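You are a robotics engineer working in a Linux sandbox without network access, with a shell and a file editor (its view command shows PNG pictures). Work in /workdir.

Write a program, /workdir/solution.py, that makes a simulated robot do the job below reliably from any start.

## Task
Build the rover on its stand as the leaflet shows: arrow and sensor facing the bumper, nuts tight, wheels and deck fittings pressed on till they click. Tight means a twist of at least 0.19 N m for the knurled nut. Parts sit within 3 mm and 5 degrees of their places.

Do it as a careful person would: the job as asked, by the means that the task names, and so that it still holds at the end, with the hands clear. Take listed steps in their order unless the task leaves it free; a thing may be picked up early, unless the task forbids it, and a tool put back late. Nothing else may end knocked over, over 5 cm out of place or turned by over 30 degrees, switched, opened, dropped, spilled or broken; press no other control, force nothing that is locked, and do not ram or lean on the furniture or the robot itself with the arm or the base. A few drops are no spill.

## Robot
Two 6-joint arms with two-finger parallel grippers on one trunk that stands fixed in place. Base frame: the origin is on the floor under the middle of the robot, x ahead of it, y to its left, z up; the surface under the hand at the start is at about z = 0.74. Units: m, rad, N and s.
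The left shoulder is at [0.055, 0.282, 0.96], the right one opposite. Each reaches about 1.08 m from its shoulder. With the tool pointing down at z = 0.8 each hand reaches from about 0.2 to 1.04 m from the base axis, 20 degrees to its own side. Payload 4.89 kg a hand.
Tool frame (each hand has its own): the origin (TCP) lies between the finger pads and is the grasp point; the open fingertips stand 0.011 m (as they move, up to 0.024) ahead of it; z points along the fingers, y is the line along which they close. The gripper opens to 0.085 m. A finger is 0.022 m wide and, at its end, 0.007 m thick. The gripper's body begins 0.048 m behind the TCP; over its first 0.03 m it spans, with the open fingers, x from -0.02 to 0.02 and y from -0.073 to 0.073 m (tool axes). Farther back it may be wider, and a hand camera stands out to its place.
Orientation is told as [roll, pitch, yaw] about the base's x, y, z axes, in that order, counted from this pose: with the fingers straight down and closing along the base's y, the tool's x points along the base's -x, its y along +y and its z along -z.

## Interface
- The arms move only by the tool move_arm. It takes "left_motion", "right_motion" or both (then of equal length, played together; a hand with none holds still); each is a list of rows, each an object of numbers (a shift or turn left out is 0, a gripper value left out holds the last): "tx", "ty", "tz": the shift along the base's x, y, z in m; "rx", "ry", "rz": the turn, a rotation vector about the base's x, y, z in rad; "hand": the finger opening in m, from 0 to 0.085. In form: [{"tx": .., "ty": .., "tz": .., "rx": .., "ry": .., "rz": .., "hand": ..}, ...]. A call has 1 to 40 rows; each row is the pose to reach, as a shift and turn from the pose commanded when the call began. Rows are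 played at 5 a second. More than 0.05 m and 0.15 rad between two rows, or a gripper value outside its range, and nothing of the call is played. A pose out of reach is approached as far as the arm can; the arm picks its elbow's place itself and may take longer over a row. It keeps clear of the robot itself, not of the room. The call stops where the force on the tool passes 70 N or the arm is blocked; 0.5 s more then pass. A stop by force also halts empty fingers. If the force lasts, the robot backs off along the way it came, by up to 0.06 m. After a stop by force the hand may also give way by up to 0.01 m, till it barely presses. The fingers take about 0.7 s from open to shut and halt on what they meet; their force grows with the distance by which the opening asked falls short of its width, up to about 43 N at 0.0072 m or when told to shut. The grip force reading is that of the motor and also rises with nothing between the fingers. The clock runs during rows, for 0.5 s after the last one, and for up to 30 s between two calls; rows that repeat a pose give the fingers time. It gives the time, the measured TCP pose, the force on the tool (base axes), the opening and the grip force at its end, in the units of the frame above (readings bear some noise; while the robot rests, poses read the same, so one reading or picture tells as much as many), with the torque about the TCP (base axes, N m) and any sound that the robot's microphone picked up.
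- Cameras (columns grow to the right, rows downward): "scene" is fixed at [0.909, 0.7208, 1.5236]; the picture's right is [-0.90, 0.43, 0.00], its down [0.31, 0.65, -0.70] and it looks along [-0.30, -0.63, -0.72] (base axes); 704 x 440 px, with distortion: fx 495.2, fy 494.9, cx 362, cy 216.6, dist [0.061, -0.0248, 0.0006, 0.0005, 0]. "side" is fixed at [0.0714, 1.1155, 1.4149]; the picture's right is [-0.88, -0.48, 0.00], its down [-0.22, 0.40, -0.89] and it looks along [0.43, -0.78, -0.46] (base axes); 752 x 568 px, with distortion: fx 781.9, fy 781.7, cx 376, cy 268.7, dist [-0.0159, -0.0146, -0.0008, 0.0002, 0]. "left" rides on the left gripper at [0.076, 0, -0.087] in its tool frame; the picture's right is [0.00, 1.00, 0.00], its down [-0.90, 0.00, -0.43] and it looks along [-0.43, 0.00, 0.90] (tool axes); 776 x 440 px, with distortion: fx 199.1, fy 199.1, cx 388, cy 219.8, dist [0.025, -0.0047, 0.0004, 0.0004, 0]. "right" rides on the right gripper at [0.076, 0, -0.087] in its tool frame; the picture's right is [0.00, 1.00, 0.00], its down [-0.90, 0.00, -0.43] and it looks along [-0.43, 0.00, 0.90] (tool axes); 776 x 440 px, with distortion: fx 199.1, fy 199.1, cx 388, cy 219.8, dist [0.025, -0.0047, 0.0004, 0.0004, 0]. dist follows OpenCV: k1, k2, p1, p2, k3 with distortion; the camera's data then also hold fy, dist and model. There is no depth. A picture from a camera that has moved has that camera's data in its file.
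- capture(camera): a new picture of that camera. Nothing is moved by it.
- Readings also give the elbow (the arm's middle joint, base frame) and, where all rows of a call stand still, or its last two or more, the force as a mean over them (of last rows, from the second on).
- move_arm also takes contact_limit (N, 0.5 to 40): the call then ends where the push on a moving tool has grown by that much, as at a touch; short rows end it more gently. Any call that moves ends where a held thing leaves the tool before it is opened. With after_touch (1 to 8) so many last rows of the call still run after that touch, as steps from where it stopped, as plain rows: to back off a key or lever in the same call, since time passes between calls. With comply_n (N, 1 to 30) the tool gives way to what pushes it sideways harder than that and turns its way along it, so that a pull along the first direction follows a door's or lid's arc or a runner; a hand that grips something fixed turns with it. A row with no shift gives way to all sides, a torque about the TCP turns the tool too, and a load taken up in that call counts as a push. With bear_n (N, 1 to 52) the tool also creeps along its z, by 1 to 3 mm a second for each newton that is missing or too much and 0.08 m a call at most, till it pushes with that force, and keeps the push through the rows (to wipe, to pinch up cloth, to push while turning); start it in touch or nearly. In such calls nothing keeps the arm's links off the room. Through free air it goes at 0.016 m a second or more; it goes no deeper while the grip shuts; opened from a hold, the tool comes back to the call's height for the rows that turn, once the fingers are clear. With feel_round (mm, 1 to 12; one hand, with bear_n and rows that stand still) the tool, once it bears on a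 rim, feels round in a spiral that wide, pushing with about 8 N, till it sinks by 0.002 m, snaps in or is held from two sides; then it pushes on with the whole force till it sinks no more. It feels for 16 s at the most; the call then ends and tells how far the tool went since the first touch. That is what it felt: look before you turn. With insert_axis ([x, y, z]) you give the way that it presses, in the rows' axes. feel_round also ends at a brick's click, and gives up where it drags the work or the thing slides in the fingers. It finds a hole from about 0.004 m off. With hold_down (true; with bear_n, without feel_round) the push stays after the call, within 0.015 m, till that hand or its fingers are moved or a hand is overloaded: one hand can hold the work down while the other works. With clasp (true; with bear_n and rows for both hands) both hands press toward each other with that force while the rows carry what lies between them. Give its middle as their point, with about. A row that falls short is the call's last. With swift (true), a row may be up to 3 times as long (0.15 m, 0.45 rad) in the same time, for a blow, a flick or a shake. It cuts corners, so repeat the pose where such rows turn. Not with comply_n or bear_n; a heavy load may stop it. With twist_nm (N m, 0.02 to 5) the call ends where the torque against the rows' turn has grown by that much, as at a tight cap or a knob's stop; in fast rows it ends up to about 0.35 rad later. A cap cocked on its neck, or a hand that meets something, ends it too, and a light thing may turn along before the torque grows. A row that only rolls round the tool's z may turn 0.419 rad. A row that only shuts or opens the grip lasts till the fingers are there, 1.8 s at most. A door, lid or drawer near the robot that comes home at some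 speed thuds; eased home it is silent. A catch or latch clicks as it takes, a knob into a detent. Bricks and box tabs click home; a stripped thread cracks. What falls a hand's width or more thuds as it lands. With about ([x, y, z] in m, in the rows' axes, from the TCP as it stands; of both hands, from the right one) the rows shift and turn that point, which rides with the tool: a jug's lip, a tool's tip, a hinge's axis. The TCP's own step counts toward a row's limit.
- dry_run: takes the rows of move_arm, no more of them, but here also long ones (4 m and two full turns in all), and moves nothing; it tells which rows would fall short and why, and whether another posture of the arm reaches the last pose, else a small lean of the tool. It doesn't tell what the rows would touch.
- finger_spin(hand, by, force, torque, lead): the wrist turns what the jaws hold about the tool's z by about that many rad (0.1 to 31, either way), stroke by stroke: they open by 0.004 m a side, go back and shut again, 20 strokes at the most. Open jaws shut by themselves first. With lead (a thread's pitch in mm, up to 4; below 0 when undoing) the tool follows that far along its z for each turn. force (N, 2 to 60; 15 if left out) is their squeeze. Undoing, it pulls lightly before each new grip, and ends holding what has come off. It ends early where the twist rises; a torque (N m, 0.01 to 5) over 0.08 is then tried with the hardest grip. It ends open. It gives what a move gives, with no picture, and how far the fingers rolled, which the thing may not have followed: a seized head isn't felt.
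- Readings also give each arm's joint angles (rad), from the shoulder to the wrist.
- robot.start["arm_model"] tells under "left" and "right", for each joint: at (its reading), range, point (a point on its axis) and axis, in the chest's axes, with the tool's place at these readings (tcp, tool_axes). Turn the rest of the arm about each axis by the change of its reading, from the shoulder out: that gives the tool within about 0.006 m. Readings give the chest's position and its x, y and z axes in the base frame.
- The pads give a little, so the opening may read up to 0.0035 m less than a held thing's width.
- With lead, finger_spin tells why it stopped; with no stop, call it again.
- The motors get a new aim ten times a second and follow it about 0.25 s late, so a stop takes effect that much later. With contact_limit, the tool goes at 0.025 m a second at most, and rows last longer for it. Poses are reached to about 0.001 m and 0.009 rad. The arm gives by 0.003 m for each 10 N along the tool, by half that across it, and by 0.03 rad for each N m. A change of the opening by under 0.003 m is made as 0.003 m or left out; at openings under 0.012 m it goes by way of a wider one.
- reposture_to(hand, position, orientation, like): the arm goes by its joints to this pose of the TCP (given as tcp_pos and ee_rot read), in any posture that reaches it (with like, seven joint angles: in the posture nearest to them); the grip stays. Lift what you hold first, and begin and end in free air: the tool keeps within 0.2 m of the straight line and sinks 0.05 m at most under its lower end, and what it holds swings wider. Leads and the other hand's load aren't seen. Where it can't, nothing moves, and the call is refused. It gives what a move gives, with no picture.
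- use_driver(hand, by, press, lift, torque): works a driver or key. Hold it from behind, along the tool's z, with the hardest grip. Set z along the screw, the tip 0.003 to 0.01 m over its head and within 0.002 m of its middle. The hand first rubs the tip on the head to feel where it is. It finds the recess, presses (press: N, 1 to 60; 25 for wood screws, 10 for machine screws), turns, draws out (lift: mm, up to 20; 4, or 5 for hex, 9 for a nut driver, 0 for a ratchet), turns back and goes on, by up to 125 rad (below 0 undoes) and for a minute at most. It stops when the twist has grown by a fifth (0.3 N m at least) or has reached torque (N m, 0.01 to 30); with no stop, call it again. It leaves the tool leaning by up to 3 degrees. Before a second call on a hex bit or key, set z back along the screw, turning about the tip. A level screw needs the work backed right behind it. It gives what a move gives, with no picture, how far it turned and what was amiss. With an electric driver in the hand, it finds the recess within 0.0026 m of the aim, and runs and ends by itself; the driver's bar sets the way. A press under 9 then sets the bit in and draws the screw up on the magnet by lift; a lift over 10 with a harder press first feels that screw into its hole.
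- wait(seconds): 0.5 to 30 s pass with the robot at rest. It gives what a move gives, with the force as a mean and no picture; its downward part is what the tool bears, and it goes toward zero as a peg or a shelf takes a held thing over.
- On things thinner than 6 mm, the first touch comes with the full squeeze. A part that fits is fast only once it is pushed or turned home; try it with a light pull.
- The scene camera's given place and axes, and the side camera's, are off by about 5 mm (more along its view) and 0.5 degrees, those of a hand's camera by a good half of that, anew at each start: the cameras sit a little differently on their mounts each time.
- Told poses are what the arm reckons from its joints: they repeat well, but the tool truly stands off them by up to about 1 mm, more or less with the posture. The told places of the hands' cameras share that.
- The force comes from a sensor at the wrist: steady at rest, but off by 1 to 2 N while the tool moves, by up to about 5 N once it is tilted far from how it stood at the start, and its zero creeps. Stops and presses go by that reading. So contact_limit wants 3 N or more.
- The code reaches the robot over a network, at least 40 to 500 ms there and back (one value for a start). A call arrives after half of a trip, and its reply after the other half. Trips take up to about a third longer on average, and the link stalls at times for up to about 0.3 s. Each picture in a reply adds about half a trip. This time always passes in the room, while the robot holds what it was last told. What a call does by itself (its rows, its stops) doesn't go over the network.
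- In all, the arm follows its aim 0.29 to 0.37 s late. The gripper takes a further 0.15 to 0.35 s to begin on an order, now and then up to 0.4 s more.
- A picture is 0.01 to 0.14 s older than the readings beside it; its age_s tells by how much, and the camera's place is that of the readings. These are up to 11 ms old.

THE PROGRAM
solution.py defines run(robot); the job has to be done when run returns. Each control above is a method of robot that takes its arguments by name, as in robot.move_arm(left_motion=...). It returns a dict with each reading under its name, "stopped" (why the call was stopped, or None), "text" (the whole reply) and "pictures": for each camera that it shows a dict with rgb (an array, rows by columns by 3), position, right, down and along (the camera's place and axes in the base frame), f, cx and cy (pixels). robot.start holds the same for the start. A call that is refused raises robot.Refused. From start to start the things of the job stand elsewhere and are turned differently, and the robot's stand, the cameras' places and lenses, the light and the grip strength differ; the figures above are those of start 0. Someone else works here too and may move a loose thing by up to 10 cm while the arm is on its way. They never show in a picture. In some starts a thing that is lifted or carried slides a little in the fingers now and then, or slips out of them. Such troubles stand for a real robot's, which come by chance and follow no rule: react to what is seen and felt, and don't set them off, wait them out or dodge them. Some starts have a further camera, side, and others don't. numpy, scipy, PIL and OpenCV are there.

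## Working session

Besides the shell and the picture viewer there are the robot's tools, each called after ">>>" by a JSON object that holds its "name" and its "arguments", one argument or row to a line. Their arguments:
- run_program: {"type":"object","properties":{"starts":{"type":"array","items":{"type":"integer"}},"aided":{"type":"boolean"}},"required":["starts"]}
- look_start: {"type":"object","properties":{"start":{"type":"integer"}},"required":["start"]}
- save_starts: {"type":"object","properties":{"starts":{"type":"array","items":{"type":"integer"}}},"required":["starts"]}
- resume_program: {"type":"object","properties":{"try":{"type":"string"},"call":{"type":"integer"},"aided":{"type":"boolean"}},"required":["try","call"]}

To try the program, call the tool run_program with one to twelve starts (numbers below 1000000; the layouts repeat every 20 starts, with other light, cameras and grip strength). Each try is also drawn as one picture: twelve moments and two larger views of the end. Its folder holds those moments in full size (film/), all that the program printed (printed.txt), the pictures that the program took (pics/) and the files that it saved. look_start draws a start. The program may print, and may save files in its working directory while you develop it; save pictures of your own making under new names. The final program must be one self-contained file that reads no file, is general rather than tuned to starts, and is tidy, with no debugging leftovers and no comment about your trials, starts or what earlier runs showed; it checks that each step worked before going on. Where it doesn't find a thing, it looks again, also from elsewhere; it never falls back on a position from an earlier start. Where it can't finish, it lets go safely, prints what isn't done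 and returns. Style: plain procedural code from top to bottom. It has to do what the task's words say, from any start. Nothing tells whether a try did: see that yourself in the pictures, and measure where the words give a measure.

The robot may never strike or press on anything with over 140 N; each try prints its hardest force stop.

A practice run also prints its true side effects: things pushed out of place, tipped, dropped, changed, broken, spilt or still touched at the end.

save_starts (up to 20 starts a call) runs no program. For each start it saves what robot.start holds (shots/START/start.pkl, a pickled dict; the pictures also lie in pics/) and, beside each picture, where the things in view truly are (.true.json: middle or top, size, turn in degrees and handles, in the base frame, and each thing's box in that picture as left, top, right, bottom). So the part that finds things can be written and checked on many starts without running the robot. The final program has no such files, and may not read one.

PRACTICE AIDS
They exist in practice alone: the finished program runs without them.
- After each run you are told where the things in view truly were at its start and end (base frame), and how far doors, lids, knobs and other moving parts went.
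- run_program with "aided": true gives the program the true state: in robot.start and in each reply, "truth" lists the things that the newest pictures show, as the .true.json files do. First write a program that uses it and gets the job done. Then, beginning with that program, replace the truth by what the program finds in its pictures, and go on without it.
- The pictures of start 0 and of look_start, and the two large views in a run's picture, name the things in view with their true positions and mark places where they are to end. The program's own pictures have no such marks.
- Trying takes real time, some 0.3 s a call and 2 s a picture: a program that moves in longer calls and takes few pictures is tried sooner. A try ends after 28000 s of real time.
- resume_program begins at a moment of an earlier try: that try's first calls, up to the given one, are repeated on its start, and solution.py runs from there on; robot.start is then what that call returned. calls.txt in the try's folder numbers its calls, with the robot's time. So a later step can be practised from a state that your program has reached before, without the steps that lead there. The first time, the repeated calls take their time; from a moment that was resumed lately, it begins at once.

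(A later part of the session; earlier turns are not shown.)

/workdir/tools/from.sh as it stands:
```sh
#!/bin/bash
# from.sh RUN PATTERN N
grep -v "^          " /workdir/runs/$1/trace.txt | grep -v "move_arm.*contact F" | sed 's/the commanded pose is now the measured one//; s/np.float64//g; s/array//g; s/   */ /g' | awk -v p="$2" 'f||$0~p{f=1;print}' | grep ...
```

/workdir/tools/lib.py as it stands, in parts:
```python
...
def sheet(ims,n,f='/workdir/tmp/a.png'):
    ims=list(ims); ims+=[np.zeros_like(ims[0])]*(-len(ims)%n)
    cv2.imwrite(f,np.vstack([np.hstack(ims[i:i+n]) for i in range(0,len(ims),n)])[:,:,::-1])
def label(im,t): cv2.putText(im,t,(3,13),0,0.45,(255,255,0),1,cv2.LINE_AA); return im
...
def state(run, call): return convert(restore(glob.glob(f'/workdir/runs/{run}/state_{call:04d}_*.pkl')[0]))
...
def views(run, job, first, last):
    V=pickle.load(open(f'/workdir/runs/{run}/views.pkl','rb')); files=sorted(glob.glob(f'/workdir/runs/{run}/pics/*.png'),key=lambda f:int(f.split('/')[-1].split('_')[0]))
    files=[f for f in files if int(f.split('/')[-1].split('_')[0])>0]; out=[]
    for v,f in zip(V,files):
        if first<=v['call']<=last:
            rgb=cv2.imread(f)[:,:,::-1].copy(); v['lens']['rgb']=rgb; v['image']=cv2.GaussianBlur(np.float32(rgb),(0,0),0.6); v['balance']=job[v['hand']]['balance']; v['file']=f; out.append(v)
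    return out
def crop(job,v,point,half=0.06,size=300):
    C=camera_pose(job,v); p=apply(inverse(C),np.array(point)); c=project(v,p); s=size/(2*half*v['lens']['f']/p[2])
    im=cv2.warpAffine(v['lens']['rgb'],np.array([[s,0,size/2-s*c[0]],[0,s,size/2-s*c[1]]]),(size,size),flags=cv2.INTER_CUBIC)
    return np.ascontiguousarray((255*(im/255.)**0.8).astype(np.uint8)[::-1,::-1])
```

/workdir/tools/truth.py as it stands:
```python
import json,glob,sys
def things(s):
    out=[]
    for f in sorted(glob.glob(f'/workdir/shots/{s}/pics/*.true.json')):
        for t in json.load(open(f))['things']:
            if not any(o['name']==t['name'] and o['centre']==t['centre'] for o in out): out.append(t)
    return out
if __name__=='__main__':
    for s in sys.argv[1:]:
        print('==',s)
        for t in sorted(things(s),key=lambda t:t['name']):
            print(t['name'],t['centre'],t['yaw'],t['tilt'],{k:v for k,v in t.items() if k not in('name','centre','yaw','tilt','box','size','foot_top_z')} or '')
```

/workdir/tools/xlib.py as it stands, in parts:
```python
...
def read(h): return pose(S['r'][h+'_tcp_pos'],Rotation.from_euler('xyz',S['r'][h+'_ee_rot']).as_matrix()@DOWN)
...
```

>>> {"name": "run_program", "arguments": {
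  "starts": [203,204,208,212,214,215,216,217,225,229,231,233],
  "aided": true
}}

```text
start 203: the program ran to its end; ended at 2531 s after 1243 calls; force stops 0; side effects: none; picture: runs/021_start203/film.png
truly, at the start (base frame, m): gear motor middle [0.615, 0.216, 0.762], turned -100.0 degrees; gear motor middle [0.699, 0.202, 0.762], turned -100.0 degrees; gear motor middle [0.67, -0.141, 0.762], turned -90.0 degrees; gear motor middle [0.755, -0.141, 0.762], turned -90.0 degrees; battery pack middle [0.656, 0.427, 0.761], turned -82.0 degrees; top deck middle [0.781, 0.238, 0.762], turned -10.0 degrees; rover wheel middle [0.631, 0.314, 0.777], turned 170.0 degrees; rover wheel middle [0.715, 0.3, 0.777], turned 170.0 degrees; rover wheel middle [0.669, -0.24, 0.777], turned 0.0 degrees; rover wheel middle [0.756, -0.24, 0.777], turned 180.0 degrees; knurled nut middle [0.702, -0.376, 0.756], turned -2.0 degrees; knurled nut middle [0.772, -0.3, 0.756], turned 167.0 degrees; controller board middle [0.838, -0.135, 0.764], turned -90.0 degrees; range sensor middle [0.714, -0.3, 0.758], turned 91.0 degrees; stub antenna middle [0.838, -0.29, 0.794], turned -90.0 degrees; signal beacon middle [0.631, -0.353, 0.758], turned 137.0 degrees
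truly, at the end (base frame, m): gear motor middle [0.754, 0.077, 0.779], turned 95.0 degrees; gear motor middle [0.648, 0.079, 0.779], turned 94.0 degrees; gear motor middle [0.647, 0.003, 0.779], turned 83.0 degrees; gear motor middle [0.752, 0.002, 0.779], turned 82.0 degrees; battery pack middle [0.7, 0.04, 0.778], turned -91.0 degrees; top deck middle [0.7, 0.04, 0.796], turned -90.0 degrees; rover wheel middle [0.755, 0.109, 0.779], turned -1.0 degrees; rover wheel middle [0.649, 0.111, 0.779], turned 178.0 degrees; rover wheel middle [0.752, -0.03, 0.779], turned 179.0 degrees; rover wheel middle [0.647, -0.029, 0.779], turned 180.0 degrees; knurled nut middle [0.778, 0.039, 0.808], turned -178.0 degrees; knurled nut middle [0.622, 0.041, 0.808], turned 137.0 degrees; controller board middle [0.702, 0.041, 0.806], turned -90.0 degrees; range sensor middle [0.657, 0.041, 0.83], turned -91.0 degrees; stub antenna middle [0.744, 0.057, 0.837], turned -179.0 degrees; signal beacon middle [0.743, 0.025, 0.811], turned -158.0 degrees
The nut has slipped out of the right hand.
The nut has slipped out of the right hand.
The nut has slipped out of the right hand.
The wheel has slipped out of the left hand.
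The wheel has slipped out of the left hand.
The wheel has slipped out of the right hand.
The antenna has slipped out of the right hand.
The beacon has slipped out of the right hand.
The rover is built.

start 204: the program ran to its end; ended at 1922 s after 823 calls; force stops 0; side effects: none; picture: runs/021_start204/film.png
truly, at the start (base frame, m): gear motor middle [0.601, 0.163, 0.762], turned -97.0 degrees; gear motor middle [0.686, 0.154, 0.762], turned -97.0 degrees; gear motor middle [0.618, -0.186, 0.762], turned -88.0 degrees; gear motor middle [0.703, -0.184, 0.762], turned -88.0 degrees; battery pack middle [0.592, 0.336, 0.761], turned -49.0 degrees; top deck middle [0.766, 0.194, 0.762], turned -6.0 degrees; rover wheel middle [0.612, 0.261, 0.777], turned 173.0 degrees; rover wheel middle [0.696, 0.252, 0.777], turned 173.0 degrees; rover wheel middle [0.619, -0.285, 0.777], turned 1.0 degrees; rover wheel middle [0.706, -0.283, 0.777], turned -179.0 degrees; knurled nut middle [0.577, -0.334, 0.756], turned 59.0 degrees; knurled nut middle [0.684, -0.423, 0.756], turned 173.0 degrees; controller board middle [0.684, -0.351, 0.762], turned 126.0 degrees; range sensor middle [0.827, -0.353, 0.76], turned 109.0 degrees; stub antenna middle [0.789, -0.331, 0.794], turned -89.0 degrees; signal beacon middle [0.845, -0.405, 0.753], turned 22.0 degrees
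truly, at the end (base frame, m): gear motor middle [0.598, 0.029, 0.779], turned 95.0 degrees; gear motor middle [0.704, 0.027, 0.779], turned 95.0 degrees; gear motor middle [0.596, -0.046, 0.779], turned 82.0 degrees; gear motor middle [0.702, -0.048, 0.779], turned 82.0 degrees; battery pack middle [0.651, -0.009, 0.778], turned -91.0 degrees; top deck middle [0.65, -0.01, 0.796], turned -91.0 degrees; rover wheel middle [0.599, 0.061, 0.779], turned 179.0 degrees; rover wheel middle [0.705, 0.059, 0.779], turned 178.0 degrees; rover wheel middle [0.596, -0.078, 0.779], turned -1.0 degrees; rover wheel middle [0.701, -0.08, 0.779], turned 178.0 degrees; knurled nut middle [0.572, -0.008, 0.808], turned -52.0 degrees; knurled nut middle [0.728, -0.011, 0.808], turned 146.0 degrees; controller board middle [0.652, -0.01, 0.807], turned -91.0 degrees; range sensor middle [0.608, -0.009, 0.83], turned -91.0 degrees; stub antenna middle [0.694, 0.006, 0.837], turned -96.0 degrees; signal beacon middle [0.694, -0.026, 0.811], turned -69.0 degrees
The board has slipped out of the right hand.
The sensor has slipped out of the right hand.
The rover is built.

start 208: the program ran to its end; ended at 1246 s after 605 calls; force stops 0; side effects: none; picture: runs/021_start208/film.png
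truly, at the start (base frame, m): gear motor middle [0.57, 0.271, 0.762], turned -91.0 degrees; gear motor middle [0.655, 0.271, 0.762], turned -91.0 degrees; gear motor middle [0.57, -0.091, 0.762], turned -90.0 degrees; gear motor middle [0.655, -0.091, 0.762], turned -90.0 degrees; battery pack middle [0.524, 0.479, 0.761], turned 128.0 degrees; top deck middle [0.73, 0.32, 0.762], turned 0.0 degrees; rover wheel middle [0.569, 0.37, 0.777], turned 180.0 degrees; rover wheel middle [0.654, 0.37, 0.777], turned 180.0 degrees; rover wheel middle [0.569, -0.19, 0.777], turned 0.0 degrees; rover wheel middle [0.656, -0.19, 0.777], turned 180.0 degrees; knurled nut middle [0.788, -0.325, 0.751], turned -168.0 degrees; knurled nut middle [0.698, -0.344, 0.751], turned -155.0 degrees; controller board middle [0.714, -0.047, 0.764], turned 143.0 degrees; range sensor middle [0.774, -0.208, 0.761], turned 69.0 degrees; stub antenna middle [0.738, -0.24, 0.794], turned -90.0 degrees; signal beacon middle [0.64, -0.228, 0.758], turned 55.0 degrees
truly, at the end (base frame, m): gear motor middle [0.547, 0.129, 0.779], turned -91.0 degrees; gear motor middle [0.653, 0.129, 0.779], turned -91.0 degrees; gear motor middle [0.547, 0.052, 0.779], turned -89.0 degrees; gear motor middle [0.653, 0.052, 0.779], turned -89.0 degrees; battery pack middle [0.6, 0.09, 0.778], turned 90.0 degrees; top deck middle [0.6, 0.09, 0.796], turned -90.0 degrees; rover wheel middle [0.569, 0.37, 0.777], turned 180.0 degrees; rover wheel middle [0.654, 0.37, 0.777], turned 180.0 degrees; rover wheel middle [0.569, -0.19, 0.777], turned 0.0 degrees; rover wheel middle [0.656, -0.19, 0.777], turned 180.0 degrees; knurled nut middle [0.788, -0.325, 0.751], turned -169.0 degrees; knurled nut middle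 [0.697, -0.343, 0.751], turned -162.0 degrees; controller board middle [0.714, -0.047, 0.764], turned 143.0 degrees; range sensor middle [0.774, -0.208, 0.761], turned 69.0 degrees; stub antenna middle [0.738, -0.24, 0.794], turned -90.0 degrees; signal beacon middle [0.64, -0.228, 0.758], turned 55.0 degrees
The nut has slipped out of the right hand.
Not done: front nut, rear nut, front left wheel, front right wheel, pressing the front wheels home, rear left wheel, rear right wheel, pressing the rear wheels home, board, sensor, antenna, beacon

start 212: the program ran to its end; ended at 2209 s after 1028 calls; force stops 0; side effects: none; picture: runs/021_start212/film.png
truly, at the start (base frame, m): gear motor middle [0.564, 0.221, 0.762], turned -95.0 degrees; gear motor middle [0.649, 0.215, 0.762], turned -95.0 degrees; gear motor middle [0.62, -0.141, 0.762], turned -90.0 degrees; gear motor middle [0.705, -0.141, 0.762], turned -90.0 degrees; battery pack middle [0.645, 0.372, 0.761], turned 171.0 degrees; top deck middle [0.728, 0.258, 0.762], turned -4.0 degrees; rover wheel middle [0.571, 0.319, 0.777], turned 176.0 degrees; rover wheel middle [0.656, 0.313, 0.777], turned 176.0 degrees; rover wheel middle [0.619, -0.24, 0.777], turned 0.0 degrees; rover wheel middle [0.706, -0.24, 0.777], turned 180.0 degrees; knurled nut middle [0.845, -0.368, 0.752], turned 85.0 degrees; knurled nut middle [0.677, -0.311, 0.756], turned -91.0 degrees; controller board middle [0.788, -0.135, 0.764], turned -90.0 degrees; range sensor middle [0.821, -0.283, 0.762], turned 56.0 degrees; stub antenna middle [0.788, -0.29, 0.794], turned -90.0 degrees; signal beacon middle [0.655, -0.378, 0.758], turned 92.0 degrees
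truly, at the end (base frame, m): gear motor middle [0.599, 0.08, 0.779], turned 94.0 degrees; gear motor middle [0.705, 0.077, 0.779], turned 94.0 degrees; gear motor middle [0.596, 0.004, 0.779], turned 81.0 degrees; gear motor middle [0.702, 0.001, 0.779], turned 84.0 degrees; battery pack middle [0.65, 0.041, 0.778], turned 88.0 degrees; top deck middle [0.65, 0.04, 0.796], turned -92.0 degrees; rover wheel middle [0.6, 0.112, 0.779], turned 178.0 degrees; rover wheel middle [0.706, 0.109, 0.779], turned 178.0 degrees; rover wheel middle [0.594, -0.028, 0.779], turned -3.0 degrees; rover wheel middle [0.702, -0.031, 0.779], turned -180.0 degrees; knurled nut middle [0.728, 0.038, 0.808], turned -39.0 degrees; knurled nut middle [0.572, 0.043, 0.808], turned -121.0 degrees; controller board middle [0.652, 0.04, 0.807], turned -92.0 degrees; range sensor middle [0.607, 0.042, 0.83], turned -92.0 degrees; stub antenna middle [0.694, 0.056, 0.837], turned -123.0 degrees; signal beacon middle [0.693, 0.024, 0.811], turned -94.0 degrees
The motor has slipped out of the left hand.
The nut has slipped out of the right hand.
The wheel has slipped out of the right hand.
The sensor has slipped out of the right hand.
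The antenna has slipped out of the right hand.
The beacon has slipped out of the right hand.
The rover is built.

start 214: the program ran to its end; ended at 2257 s after 1111 calls; force stops 0; side effects: none; picture: runs/021_start214/film.png
truly, at the start (base frame, m): gear motor middle [0.6, 0.297, 0.762], turned -96.0 degrees; gear motor middle [0.684, 0.29, 0.762], turned -96.0 degrees; gear motor middle [0.62, -0.041, 0.762], turned -90.0 degrees; gear motor middle [0.705, -0.041, 0.762], turned -90.0 degrees; battery pack middle [0.567, 0.446, 0.761], turned -19.0 degrees; top deck middle [0.763, 0.333, 0.762], turned -4.0 degrees; rover wheel middle [0.606, 0.395, 0.777], turned 175.0 degrees; rover wheel middle [0.691, 0.389, 0.777], turned 175.0 degrees; rover wheel middle [0.621, -0.14, 0.777], turned 180.0 degrees; rover wheel middle [0.706, -0.14, 0.777], turned 180.0 degrees; knurled nut middle [0.579, -0.294, 0.75], turned -112.0 degrees; knurled nut middle [0.657, -0.297, 0.752], turned 1.0 degrees; controller board middle [0.788, -0.035, 0.764], turned -90.0 degrees; range sensor middle [0.704, -0.281, 0.755], turned 31.0 degrees; stub antenna middle [0.788, -0.19, 0.794], turned -90.0 degrees; signal beacon middle [0.643, -0.188, 0.758], turned 165.0 degrees
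truly, at the end (base frame, m): gear motor middle [0.597, 0.177, 0.779], turned 97.0 degrees; gear motor middle [0.703, 0.178, 0.779], turned 97.0 degrees; gear motor middle [0.597, 0.102, 0.779], turned 84.0 degrees; gear motor middle [0.703, 0.102, 0.779], turned 84.0 degrees; battery pack middle [0.65, 0.139, 0.778], turned -90.0 degrees; top deck middle [0.651, 0.139, 0.796], turned -90.0 degrees; rover wheel middle [0.597, 0.209, 0.779], turned -180.0 degrees; rover wheel middle [0.703, 0.209, 0.779], turned 179.0 degrees; rover wheel middle [0.597, 0.07, 0.779], turned 1.0 degrees; rover wheel middle [0.703, 0.07, 0.779], turned 1.0 degrees; knurled nut middle [0.573, 0.14, 0.808], turned -46.0 degrees; knurled nut middle [0.729, 0.14, 0.808], turned 130.0 degrees; controller board middle [0.653, 0.14, 0.807], turned -90.0 degrees; range sensor middle [0.609, 0.139, 0.83], turned -90.0 degrees; stub antenna middle [0.695, 0.157, 0.837], turned -110.0 degrees; signal beacon middle [0.695, 0.125, 0.811], turned 155.0 degrees
The nut has slipped out of the right hand.
The nut has slipped out of the right hand.
The nut has slipped out of the right hand.
The wheel has slipped out of the left hand.
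The antenna has slipped out of the right hand.
The beacon has slipped out of the right hand.
The beacon has slipped out of the right hand.
The rover is built.

start 215: the program ran to its end; ended at 2071 s after 1018 calls; force stops 0; side effects: none; picture: runs/021_start215/film.png
truly, at the start (base frame, m): gear motor middle [0.64, 0.241, 0.762], turned -88.0 degrees; gear motor middle [0.725, 0.245, 0.762], turned -88.0 degrees; gear motor middle [0.67, -0.091, 0.762], turned -89.0 degrees; gear motor middle [0.755, -0.091, 0.762], turned -89.0 degrees; battery pack middle [0.665, 0.464, 0.761], turned -173.0 degrees; top deck middle [0.798, 0.296, 0.762], turned 2.0 degrees; rover wheel middle [0.635, 0.34, 0.777], turned -178.0 degrees; rover wheel middle [0.72, 0.343, 0.777], turned -178.0 degrees; rover wheel middle [0.669, -0.19, 0.777], turned 0.0 degrees; rover wheel middle [0.754, -0.19, 0.777], turned 0.0 degrees; knurled nut middle [0.7, -0.255, 0.756], turned -103.0 degrees; knurled nut middle [0.623, -0.267, 0.756], turned 75.0 degrees; controller board middle [0.861, -0.019, 0.756], turned 91.0 degrees; range sensor middle [0.602, -0.067, 0.755], turned 100.0 degrees; stub antenna middle [0.838, -0.24, 0.794], turned -90.0 degrees; signal beacon middle [0.923, -0.251, 0.749], turned -165.0 degrees
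truly, at the end (base frame, m): gear motor middle [0.754, 0.128, 0.779], turned 95.0 degrees; gear motor middle [0.648, 0.129, 0.779], turned 95.0 degrees; gear motor middle [0.646, 0.053, 0.779], turned 83.0 degrees; gear motor middle [0.752, 0.051, 0.779], turned 82.0 degrees; battery pack middle [0.699, 0.09, 0.778], turned -91.0 degrees; top deck middle [0.7, 0.09, 0.796], turned -91.0 degrees; rover wheel middle [0.648, 0.161, 0.779], turned 179.0 degrees; rover wheel middle [0.754, 0.16, 0.779], turned 179.0 degrees; rover wheel middle [0.646, 0.022, 0.779], turned -1.0 degrees; rover wheel middle [0.751, 0.02, 0.779], turned -1.0 degrees; knurled nut middle [0.622, 0.092, 0.808], turned -137.0 degrees; knurled nut middle [0.778, 0.089, 0.808], turned 48.0 degrees; controller board middle [0.702, 0.09, 0.807], turned -91.0 degrees; range sensor middle [0.658, 0.091, 0.83], turned -91.0 degrees; stub antenna middle [0.745, 0.106, 0.837], turned -90.0 degrees; signal beacon middle [0.744, 0.074, 0.811], turned -1.0 degrees
The wheel has slipped out of the left hand.
The wheel has slipped out of the right hand.
The board has slipped out of the right hand.
The sensor has slipped out of the right hand.
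The beacon has slipped out of the right hand.
The rover is built.

start 216: the program ran to its end; ended at 2311 s after 976 calls; force stops 0; side effects: none; picture: runs/021_start216/film.png
truly, at the start (base frame, m): gear motor middle [0.649, 0.212, 0.762], turned -97.0 degrees; gear motor middle [0.733, 0.202, 0.762], turned -97.0 degrees; gear motor middle [0.67, -0.141, 0.762], turned -90.0 degrees; gear motor middle [0.755, -0.141, 0.762], turned -90.0 degrees; battery pack middle [0.793, 0.385, 0.761], turned -60.0 degrees; top deck middle [0.813, 0.241, 0.762], turned -7.0 degrees; rover wheel middle [0.66, 0.31, 0.777], turned 173.0 degrees; rover wheel middle [0.744, 0.3, 0.777], turned 173.0 degrees; rover wheel middle [0.669, -0.24, 0.777], turned 0.0 degrees; rover wheel middle [0.756, -0.24, 0.777], turned 180.0 degrees; knurled nut middle [0.713, -0.307, 0.756], turned -106.0 degrees; knurled nut middle [0.791, -0.294, 0.756], turned 11.0 degrees; controller board middle [0.838, -0.135, 0.764], turned -90.0 degrees; range sensor middle [0.607, -0.109, 0.755], turned 78.0 degrees; stub antenna middle [0.838, -0.29, 0.794], turned -90.0 degrees; signal beacon middle [0.792, -0.141, 0.758], turned 79.0 degrees
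truly, at the end (base frame, m): gear motor middle [0.648, 0.078, 0.779], turned 95.0 degrees; gear motor middle [0.754, 0.078, 0.779], turned 95.0 degrees; gear motor middle [0.648, 0.003, 0.779], turned 84.0 degrees; gear motor middle [0.753, 0.002, 0.779], turned 84.0 degrees; battery pack middle [0.7, 0.041, 0.778], turned -90.0 degrees; top deck middle [0.701, 0.04, 0.796], turned -90.0 degrees; rover wheel middle [0.648, 0.11, 0.779], turned 180.0 degrees; rover wheel middle [0.754, 0.11, 0.779], turned 180.0 degrees; rover wheel middle [0.648, -0.029, 0.779], turned 0.0 degrees; rover wheel middle [0.753, -0.029, 0.779], turned 180.0 degrees; knurled nut middle [0.622, 0.041, 0.808], turned -133.0 degrees; knurled nut middle [0.778, 0.04, 0.808], turned 7.0 degrees; controller board middle [0.703, 0.04, 0.807], turned -90.0 degrees; range sensor middle [0.658, 0.041, 0.83], turned -90.0 degrees; stub antenna middle [0.745, 0.057, 0.837], turned -88.0 degrees; signal beacon middle [0.745, 0.025, 0.811], turned -93.0 degrees
The motor has slipped out of the right hand.
The nut has slipped out of the right hand.
The wheel has slipped out of the left hand.
The sensor has slipped out of the right hand.
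The antenna has slipped out of the right hand.
The rover is built.

start 217: the program ran to its end; ended at 2401 s after 1125 calls; force stops 0; side effects: none; picture: runs/021_start217/film.png
truly, at the start (base frame, m): gear motor middle [0.521, 0.148, 0.762], turned -97.0 degrees; gear motor middle [0.605, 0.139, 0.762], turned -97.0 degrees; gear motor middle [0.57, -0.191, 0.762], turned -90.0 degrees; gear motor middle [0.655, -0.191, 0.762], turned -90.0 degrees; battery pack middle [0.621, 0.304, 0.761], turned -110.0 degrees; top deck middle [0.685, 0.179, 0.762], turned -6.0 degrees; rover wheel middle [0.531, 0.246, 0.777], turned 173.0 degrees; rover wheel middle [0.616, 0.237, 0.777], turned 173.0 degrees; rover wheel middle [0.569, -0.29, 0.777], turned 0.0 degrees; rover wheel middle [0.656, -0.29, 0.777], turned 180.0 degrees; knurled nut middle [0.521, -0.344, 0.756], turned -74.0 degrees; knurled nut middle [0.622, -0.394, 0.756], turned 146.0 degrees; controller board middle [0.734, -0.121, 0.758], turned 102.0 degrees; range sensor middle [0.773, -0.421, 0.758], turned -44.0 degrees; stub antenna middle [0.738, -0.34, 0.794], turned -90.0 degrees; signal beacon middle [0.772, -0.242, 0.758], turned -8.0 degrees
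truly, at the end (base frame, m): gear motor middle [0.547, 0.029, 0.779], turned 95.0 degrees; gear motor middle [0.653, 0.028, 0.779], turned 179.0 degrees; gear motor middle [0.546, -0.047, 0.779], turned 82.0 degrees; gear motor middle [0.652, -0.048, 0.779], turned 82.0 degrees; battery pack middle [0.6, -0.01, 0.778], turned 89.0 degrees; top deck middle [0.599, -0.01, 0.796], turned -91.0 degrees; rover wheel middle [0.548, 0.061, 0.779], turned 179.0 degrees; rover wheel middle [0.654, 0.059, 0.779], turned 179.0 degrees; rover wheel middle [0.545, -0.079, 0.779], turned -1.0 degrees; rover wheel middle [0.651, -0.08, 0.779], turned -1.0 degrees; knurled nut middle [0.522, -0.009, 0.808], turned -166.0 degrees; knurled nut middle [0.678, -0.011, 0.808], turned 160.0 degrees; controller board middle [0.601, -0.01, 0.806], turned -91.0 degrees; range sensor middle [0.557, -0.009, 0.83], turned -91.0 degrees; stub antenna middle [0.644, 0.007, 0.837], turned -85.0 degrees; signal beacon middle [0.643, -0.025, 0.811], turned -102.0 degrees
The motor has slipped out of the left hand.
The motor has slipped out of the right hand.
The nut has slipped out of the right hand.
The nut has slipped out of the right hand.
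The wheel has slipped out of the right hand.
The board has slipped out of the right hand.
The sensor has slipped out of the right hand.
The beacon has slipped out of the right hand.
The rover is built.

start 225: the program ran to its end; ended at 2244 s after 829 calls; force stops 0; side effects: none; picture: runs/021_start225/film.png
truly, at the start (base frame, m): gear motor middle [0.661, 0.193, 0.762], turned -81.0 degrees; gear motor middle [0.745, 0.206, 0.762], turned -81.0 degrees; gear motor middle [0.67, -0.141, 0.762], turned -90.0 degrees; gear motor middle [0.755, -0.141, 0.762], turned -90.0 degrees; battery pack middle [0.725, 0.398, 0.761], turned 124.0 degrees; top deck middle [0.811, 0.266, 0.762], turned 9.0 degrees; rover wheel middle [0.645, 0.29, 0.777], turned -171.0 degrees; rover wheel middle [0.729, 0.304, 0.777], turned -171.0 degrees; rover wheel middle [0.669, -0.24, 0.777], turned 0.0 degrees; rover wheel middle [0.756, -0.24, 0.777], turned 180.0 degrees; knurled nut middle [0.64, -0.329, 0.756], turned 79.0 degrees; knurled nut middle [0.888, -0.382, 0.751], turned -178.0 degrees; controller board middle [0.745, -0.367, 0.762], turned -15.0 degrees; range sensor middle [0.901, -0.283, 0.752], turned -12.0 degrees; stub antenna middle [0.838, -0.29, 0.794], turned -90.0 degrees; signal beacon middle [0.595, -0.251, 0.749], turned 152.0 degrees
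truly, at the end (base frame, m): gear motor middle [0.648, 0.079, 0.779], turned 95.0 degrees; gear motor middle [0.754, 0.077, 0.779], turned 95.0 degrees; gear motor middle [0.646, 0.003, 0.779], turned 83.0 degrees; gear motor middle [0.753, 0.001, 0.779], turned 83.0 degrees; battery pack middle [0.7, 0.04, 0.778], turned 89.0 degrees; top deck middle [0.7, 0.04, 0.796], turned -91.0 degrees; rover wheel middle [0.649, 0.111, 0.779], turned 179.0 degrees; rover wheel middle [0.755, 0.109, 0.779], turned 179.0 degrees; rover wheel middle [0.645, -0.029, 0.779], turned -1.0 degrees; rover wheel middle [0.752, -0.031, 0.779], turned 179.0 degrees; knurled nut middle [0.622, 0.042, 0.808], turned 39.0 degrees; knurled nut middle [0.778, 0.039, 0.808], turned -43.0 degrees; controller board middle [0.702, 0.04, 0.806], turned -91.0 degrees; range sensor middle [0.658, 0.041, 0.83], turned -91.0 degrees; stub antenna middle [0.745, 0.056, 0.837], turned -90.0 degrees; signal beacon middle [0.744, 0.024, 0.811], turned -19.0 degrees
The sensor has slipped out of the right hand.
The beacon has slipped out of the right hand.
The rover is built.

start 229: the program ran to its end; ended at 2198 s after 1060 calls; force stops 0; side effects: none; picture: runs/021_start229/film.png
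truly, at the start (base frame, m): gear motor middle [0.712, 0.102, 0.762], turned -89.0 degrees; gear motor middle [0.797, 0.104, 0.762], turned -89.0 degrees; gear motor middle [0.72, -0.241, 0.762], turned -90.0 degrees; gear motor middle [0.805, -0.241, 0.762], turned -90.0 degrees; battery pack middle [0.856, 0.289, 0.761], turned 17.0 degrees; top deck middle [0.871, 0.154, 0.762], turned 1.0 degrees; rover wheel middle [0.71, 0.201, 0.777], turned -179.0 degrees; rover wheel middle [0.795, 0.203, 0.777], turned -179.0 degrees; rover wheel middle [0.719, -0.34, 0.777], turned 0.0 degrees; rover wheel middle [0.804, -0.34, 0.777], turned 0.0 degrees; knurled nut middle [0.669, -0.494, 0.749], turned -174.0 degrees; knurled nut middle [0.874, -0.482, 0.756], turned -66.0 degrees; controller board middle [0.872, -0.175, 0.758], turned 138.0 degrees; range sensor middle [0.886, -0.323, 0.787], turned -90.0 degrees; stub antenna middle [0.888, -0.39, 0.794], turned -90.0 degrees; signal beacon middle [0.847, -0.408, 0.758], turned 49.0 degrees
truly, at the end (base frame, m): gear motor middle [0.697, -0.021, 0.779], turned 95.0 degrees; gear motor middle [0.803, -0.023, 0.779], turned 95.0 degrees; gear motor middle [0.696, -0.096, 0.779], turned 81.0 degrees; gear motor middle [0.802, -0.099, 0.779], turned 80.0 degrees; battery pack middle [0.749, -0.059, 0.778], turned 89.0 degrees; top deck middle [0.749, -0.059, 0.796], turned -91.0 degrees; rover wheel middle [0.698, 0.011, 0.779], turned 179.0 degrees; rover wheel middle [0.804, 0.009, 0.779], turned 178.0 degrees; rover wheel middle [0.695, -0.128, 0.779], turned 178.0 degrees; rover wheel middle [0.801, -0.13, 0.779], turned 178.0 degrees; knurled nut middle [0.672, -0.058, 0.808], turned 91.0 degrees; knurled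 nut middle [0.828, -0.061, 0.808], turned 44.0 degrees; controller board middle [0.751, -0.059, 0.807], turned -91.0 degrees; range sensor middle [0.707, -0.058, 0.83], turned -91.0 degrees; stub antenna middle [0.794, -0.043, 0.837], turned -78.0 degrees; signal beacon middle [0.793, -0.075, 0.811], turned -118.0 degrees
The wheel has slipped out of the left hand.
The wheel has slipped out of the right hand.
The board has slipped out of the right hand.
The sensor has slipped out of the right hand.
The antenna has slipped out of the right hand.
The beacon has slipped out of the right hand.
The rover is built.

start 231: the program ran to its end; ended at 2876 s after 1848 calls; force stops 0; side effects: none; picture: runs/021_start231/film.png
truly, at the start (base frame, m): gear motor middle [0.626, 0.206, 0.762], turned -94.0 degrees; gear motor middle [0.711, 0.2, 0.762], turned -94.0 degrees; gear motor middle [0.67, -0.141, 0.762], turned -90.0 degrees; gear motor middle [0.755, -0.141, 0.762], turned -90.0 degrees; battery pack middle [0.729, 0.412, 0.761], turned -121.0 degrees; top deck middle [0.789, 0.243, 0.762], turned -4.0 degrees; rover wheel middle [0.632, 0.305, 0.777], turned 176.0 degrees; rover wheel middle [0.717, 0.299, 0.777], turned 176.0 degrees; rover wheel middle [0.669, -0.24, 0.777], turned 0.0 degrees; rover wheel middle [0.756, -0.24, 0.777], turned 180.0 degrees; knurled nut middle [0.681, -0.305, 0.756], turned 96.0 degrees; knurled nut middle [0.786, -0.362, 0.756], turned 130.0 degrees; controller board middle [0.838, -0.135, 0.764], turned -90.0 degrees; range sensor middle [0.606, -0.374, 0.75], turned 21.0 degrees; stub antenna middle [0.838, -0.29, 0.794], turned -90.0 degrees; signal beacon middle [0.913, -0.258, 0.749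], turned -164.0 degrees
truly, at the end (base frame, m): gear motor middle [0.647, 0.079, 0.779], turned -91.0 degrees; gear motor middle [0.753, 0.079, 0.779], turned -91.0 degrees; gear motor middle [0.648, 0.003, 0.779], turned -89.0 degrees; gear motor middle [0.754, 0.003, 0.779], turned -90.0 degrees; battery pack middle [0.7, 0.04, 0.778], turned -90.0 degrees; top deck middle [0.702, 0.031, 0.82], turned -151.0 degrees; rover wheel middle [0.632, 0.305, 0.777], turned 176.0 degrees; rover wheel middle [0.717, 0.299, 0.777], turned 176.0 degrees; rover wheel middle [0.669, -0.24, 0.777], turned 0.0 degrees; rover wheel middle [0.756, -0.24, 0.777], turned 180.0 degrees; knurled nut middle [0.681, -0.305, 0.756], turned 96.0 degrees; knurled nut middle [0.786, -0.362, 0.756], turned 130.0 degrees; controller board middle [0.838, -0.135, 0.764], turned -90.0 degrees; range sensor middle [0.606, -0.374, 0.75], turned 21.0 degrees; stub antenna middle [0.838, -0.29, 0.794], turned -90.0 degrees; signal beacon middle [0.913, -0.258, 0.749], turned -164.0 degrees
The motor has slipped out of the left hand.
The battery has slipped out of the left hand.
The deck has slipped out of the left hand.
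The deck has slipped out of the left hand.
Not done: deck, front nut, rear nut, front left wheel, front right wheel, pressing the front wheels home, rear left wheel, rear right wheel, pressing the rear wheels home, board, sensor, antenna, beacon

start 233: the program ran to its end; ended at 2179 s after 981 calls; force stops 0; side effects: none; picture: runs/021_start233/film.png
truly, at the start (base frame, m): gear motor middle [0.706, 0.259, 0.762], turned -88.0 degrees; gear motor middle [0.791, 0.263, 0.762], turned -88.0 degrees; gear motor middle [0.72, -0.091, 0.762], turned -90.0 degrees; gear motor middle [0.805, -0.091, 0.762], turned -90.0 degrees; battery pack middle [0.701, 0.435, 0.761], turned -45.0 degrees; top deck middle [0.863, 0.316, 0.762], turned 3.0 degrees; rover wheel middle [0.7, 0.357, 0.777], turned -177.0 degrees; rover wheel middle [0.784, 0.362, 0.777], turned -177.0 degrees; rover wheel middle [0.719, -0.19, 0.777], turned 0.0 degrees; rover wheel middle [0.806, -0.19, 0.777], turned 180.0 degrees; knurled nut middle [0.713, -0.322, 0.756], turned -76.0 degrees; knurled nut middle [0.784, -0.24, 0.756], turned -145.0 degrees; controller board middle [0.946, -0.255, 0.757], turned -20.0 degrees; range sensor middle [0.671, -0.253, 0.758], turned -159.0 degrees; stub antenna middle [0.888, -0.24, 0.794], turned -90.0 degrees; signal beacon middle [0.91, -0.351, 0.749], turned -67.0 degrees
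truly, at the end (base frame, m): gear motor middle [0.804, 0.128, 0.779], turned 95.0 degrees; gear motor middle [0.698, 0.129, 0.779], turned 95.0 degrees; gear motor middle [0.697, 0.053, 0.779], turned 84.0 degrees; gear motor middle [0.803, 0.052, 0.779], turned 83.0 degrees; battery pack middle [0.751, 0.09, 0.778], turned -90.0 degrees; top deck middle [0.751, 0.09, 0.796], turned -91.0 degrees; rover wheel middle [0.698, 0.161, 0.779], turned 179.0 degrees; rover wheel middle [0.804, 0.16, 0.779], turned 179.0 degrees; rover wheel middle [0.697, 0.021, 0.779], turned 0.0 degrees; rover wheel middle [0.803, 0.02, 0.779], turned 1.0 degrees; knurled nut middle [0.828, 0.09, 0.808], turned -105.0 degrees; knurled nut middle [0.672, 0.091, 0.808], turned 151.0 degrees; controller board middle [0.753, 0.09, 0.807], turned -90.0 degrees; range sensor middle [0.709, 0.091, 0.83], turned -91.0 degrees; stub antenna middle [0.795, 0.107, 0.837], turned -97.0 degrees; signal beacon middle [0.795, 0.075, 0.811], turned 113.0 degrees
The battery has slipped out of the left hand.
The board has slipped out of the right hand.
The beacon has slipped out of the right hand.
The rover is built.
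```

```bash
cd /workdir; W=210 tools/from.sh 021_start208 "== front nut" 45; echo; W=210 tools/from.sh 021_start231 "== deck" 70
```

```text
[291|518] == front nut real 853s
[298|532] refit nut True 1.00 [ 697.1 -343.2 750.7][ 6.9 -51.7 91.3] moved [ 0.2 -0.1 -1.4]
[298|532] plan right nut REST least 0.8 cost 1.19 w 25 pick spin 100 lean 8 room [2.6] place spin -45 lean 60 room [4.2] grip [-7.4 -0. 19. ] 12.1s
[300|550] seems gone nut
[300|550] pick False w 0.0333
[300|550] == front nut real 895s
[307|560] refit nut True 0.99 [ 696.9 -342.7 750.6][ 1.7 -54.9 99.6] moved [-0.2 0.5 -0.1]
[307|560] plan right nut REST least 0.8 cost 1.42 w 25 pick spin 102 lean 5 room [1.1] place spin -45 lean 60 room [4.2] grip [-7.4 0. 19. ] 7.7s
[312|576] seems gone nut
[312|576] pick False w 0.0333
[312|576] == front nut real 926s
[321|588] refit nut True 1.00 [ 697. -343.1 750.6][ -53.3 2.4 -167.5] moved [ 0.1 -0.4 -0. ]
[321|588] plan right nut REST least 0.8 cost 1.26 w 25 pick spin 101 lean 7 room [2.] place spin -45 lean 60 room [4.2] grip [-7.4 0. 19. ] 9.2s
[326|606] seems gone nut
[326|606] pick False w 0.0333
[326|606] == front nut real 967s
[334|618] refit nut True 1.00 [ 697.5 -342.5 750.8][ 18.1 -53.3 79.4] moved [0.4 0.6 0.2]
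[334|618] plan right nut REST least 0.8 cost 1.43 w 25 pick spin 109 lean 13 room [2.7] place spin -60 lean 60 room [3.8] grip [-4.9 0. 22.5] 7.9s
[339|634] seems gone nut
[339|634] pick False w 0.0323
[339|634] == front nut real 998s
[346|645] refit nut True 1.07 [ 697.3 -342.6 750.5][ 18. -52.6 79. ] moved [-0.2 -0. -0.3]
[346|645] plan right nut REST least 0.8 cost 1.40 w 25 pick spin 101 lean 5 room [1.2] place spin -45 lean 60 room [4.2] grip [-7.4 0. 19. ] 10.2s
[349|662] seems gone nut
[349|662] pick False w 0.0333
[349|662] == front nut real 1038s
[358|674] refit nut True 1.03 [ 696.9 -342.9 750.7][ -55.7 1.2 -168.3] moved [-0.4 -0.3 0.2]
[358|674] plan right nut REST least 0.8 cost 1.36 w 25 pick spin 101 lean 4 room [1.4] place spin -45 lean 60 room [4.2] grip [-7.4 -0. 19. ] 8.9s
[363|692] seems gone nut
[363|692] pick False w 0.0333
[363|692] == front nut real 1079s
[372|704] refit nut True 0.99 [ 697. -343.1 750.5][ 20.3 -51. 76.5] moved [ 0.1 -0.3 -0.2]
[372|704] plan right nut REST least 0.8 cost 1.37 w 25 pick spin 102 lean 6 room [1.4] place spin -45 lean 60 room [4.2] grip [-7.4 0. 19. ] 9.9s
[377|723] seems gone nut
[377|723] pick False w 0.0333
[377|723] == front nut real 1118s
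[386|736] refit nut True 0.99 [ 697. -342.5 751.2][ 35. 55.4 -39.1] moved [0. 0.7 0.7]
[386|736] plan right nut REST least 0.8 cost 1.98 w 25 pick spin 100 lean 13 room [2.2] place spin 0 lean 15 room [4.7] grip [-7.7 0. 18.3] 15.2s
[394|766] approach right short 0.2 off [-0.4 0.3 0.1][ 0. -0. 0.1] F [ 0.4 -0.1 1.7]
[395|768] pick True w 0.0231
[397|770] DROP nut [ 96.9 -432.5 22.3]
[402|778] search nut [ 696.1 -333.5 846. ]
[410|787] find nut [((0.86), ([ 696.6, -342. , 750.2]))]
[416|796] refit nut True 1.05 [ 696.4 -342.1 750.7][-18.3 -54.5 116.6] moved [-0.3 -0.1 0.5]
[416|796] lift False

[294|518] == deck real 789s
[300|530] refit deck True 1.52 [788.8 243. 766.7][-0.1 -0. 85.9] moved [-0.1 0.1 0. ]
[300|530] plan left deck seat least 0.8 cost 0.52 w 56 pick spin 86 lean 0 room [12.] place spin 0 lean 0 room [5.2] grip [-0. 0. 12.9] 11.6s
[305|554] approach left short -0.2 off [ 0. -0.6 -0.2][-0.1 0.3 0.2] F [-1.5 -0.1 0.4]
[306|555] pick True w 0.056
[306|555] seated deck False [ 88.7 203.3 -34.4][ 0.2 -0.1 85.7]
[310|563] DROP deck [15. 34. 73.6]
[313|567] travel failed left [700.3 39.7 843.9][-179.9 -0.2 -179.8] at [715.2 74.1 857.1][-179.7 -0.5 -165.5]
[315|571] search deck [715.2 73.7 896.5]
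[323|577] find deck [((1.38), ([716. , 72.1, 796.9]))]
[329|588] refit deck True 1.46 [716.1 72. 800.3][-0.3 -0.1 12.7] moved [ 0.1 -0.1 -0.6]
[329|588] == deck real 868s
[335|597] refit deck True 1.46 [716. 72.2 800.6][-0.1 -0.1 12.7] moved [-0.1 0.2 0.3]
[335|597] plan left deck seat least 0.8 cost 0.86 w 56 pick spin 13 lean 0 room [4.7] place spin 0 lean 0 room [5.2] grip [-0. 0. 12.9] 0.3s
[340|607] approach left short 0.1 off [-0.4 0.1 0.1][ 0.4 -0. -0.1] F [-1.2 -0.3 1.5]
[341|609] pick True w 0.056
[341|609] seated deck False [15.9 32.6 -0.4][ 0.1 -0.3 12.6]
[350|625] rover True 0.58 [ 0.3 -0.1 0.1][0. 0. 0.] helper [-0.2 0.5 0. ]
[350|625] line_up True grip change [-0.4 -0.1 0.5][-0. 0.3 0.1] [1.11, 1.12] w 0.056
[352|628] approach left short 27.6 off [ 0.8 0. 27.6][0.1 0.1 0. ] F [-2.6 0. 6.7]
[353|629] move_arm left {'contact_limit': 8} | stopped in row 1 (left hand): the held thing left the tool; F [-2.0, 0.1, 0.9] w 0.0
[355|633] search deck [700.4 39.6 882.1]
[363|639] find deck [((0.82), ([701.6, 32.4, 806.7]))]
[369|650] refit deck True 1.26 [700.7 28.8 813.7][32.3 -0.2 0.2] moved [-0.9 -2. 3.3]
[369|650] == deck real 952s
[376|661] refit deck True 1.40 [700.1 28.5 812.8][32.7 0. 0.2] moved [-0.7 -0.3 -0.9]
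[376|661] plan right deck REST least 0.8 cost 0.95 w 51 pick spin -0 lean 20 room [7.4] place spin -0 lean 20 room [12.] grip [-16.2 -2.1 12.6] 1.2s
[381|672] approach right short 0.2 off [-0. 0.1 0.2][-0.1 -0.2 0.1] F [ 0.5 0.4 -0.8]
[384|678] pick False w 0.0592
[384|678] == deck real 983s
[390|685] refit deck False -0.05 [700. 28.5 812.7][32.7 0. 0.2] moved [0. 0. 0.]
[390|685] search deck [700. 30.7 809.3]
[398|695] find deck []
[398|695] == deck real 1008s
[398|695] search deck [727.8 -49.4 782.1]
[406|707] find deck []
[406|707] search deck [702. 118. 814.9]
[415|721] find deck []
[415|721] search deck [ 753.6 -260.9 771.5]
[424|734] find deck []
[424|734] search deck [792.6 334.4 813.2]
[433|749] find deck []
[433|749] search deck [ 493.5 -173.3 810. ]
[442|760] find deck []
[442|760] search deck [481. 233.8 773.6]
[451|771] find deck []
[451|771] search deck [ 771.6 -328.5 758.6]
[460|784] find deck []
[460|784] search deck [773.8 462.1 771.8]
[469|800] find deck []
[469|800] == deck real 1139s
[469|800] search deck [684.9 -45.6 782.5]
[478|814] find deck []
[478|814] search deck [674.2 103.7 743.8]
[487|830] find deck []
[487|830] search deck [ 742.9 -258.1 771.9]
[496|845] find deck []
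[496|845] search deck [748.7 368.2 803.6]
[505|858] find deck []
[505|858] search deck [ 531.6 -167.1 750.3]
[514|872] find deck []
[514|872] search deck [528. 277.1 757.7]
[523|882] find deck []
[523|882] search deck [ 792. -357.4 803.6]
[532|894] find deck []
[532|894] search deck [821.9 430.2 782. ]
[541|909] find deck []
[541|909] == deck real 1285s
[541|909] search deck [685.6 -36. 748.1]
[550|924] find deck []
```

```bash
cd /workdir && export OMP_NUM_THREADS=1 OPENBLAS_NUM_THREADS=1; grep -n "^\[35[0-9]" runs/021_start231/trace.txt | cut -c1-250; cat > tmp/t1.py <<'E'
exec(open('/workdir/tools/lib.py').read())
run='021_start231'
job=state(run,329)
V={v['call']:v for v in views(run,job,330,400)}
print(list(V))
ims=[label(crop(job,V[c],(0.70,0.04,0.81),0.12,450),str(c)) for c in list(V) if c in (335,337,348,349,361,369,378,386,390)]
sheet(ims,3)
E
python3 tmp/t1.py
```

```text
101:[350|625]  rover True 0.58 [ 0.3 -0.1  0.1][0. 0. 0.] helper [-0.2  0.5  0. ]
102:[350|625]  line_up True grip change [-0.4 -0.1  0.5][-0.   0.3  0.1] [1.11, 1.12] w 0.056
103:[352|628]  move_arm left {'contact_limit': 8} | stopped in row 3 (left hand): contact F [-2.6, 0.0, 6.7] w 0.0356
104:[352|628]  approach left short 27.6 off [ 0.8  0.  27.6][0.1 0.1 0. ] F [-2.6  0.   6.7]
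105:[353|629]  move_arm left {'contact_limit': 8} | stopped in row 1 (left hand): the held thing left the tool; the commanded pose is now the measured one F [-2.0, 0.1, 0.9] w 0.0
106:[355|633]  search deck [700.4  39.6 882.1]
[331, 333, 335, 337, 348, 349, 357, 359, 361, 363, 365, 367, 369, 372, 374, 376, 378, 386, 388, 390, 392, 394, 396, 398, 400]
```

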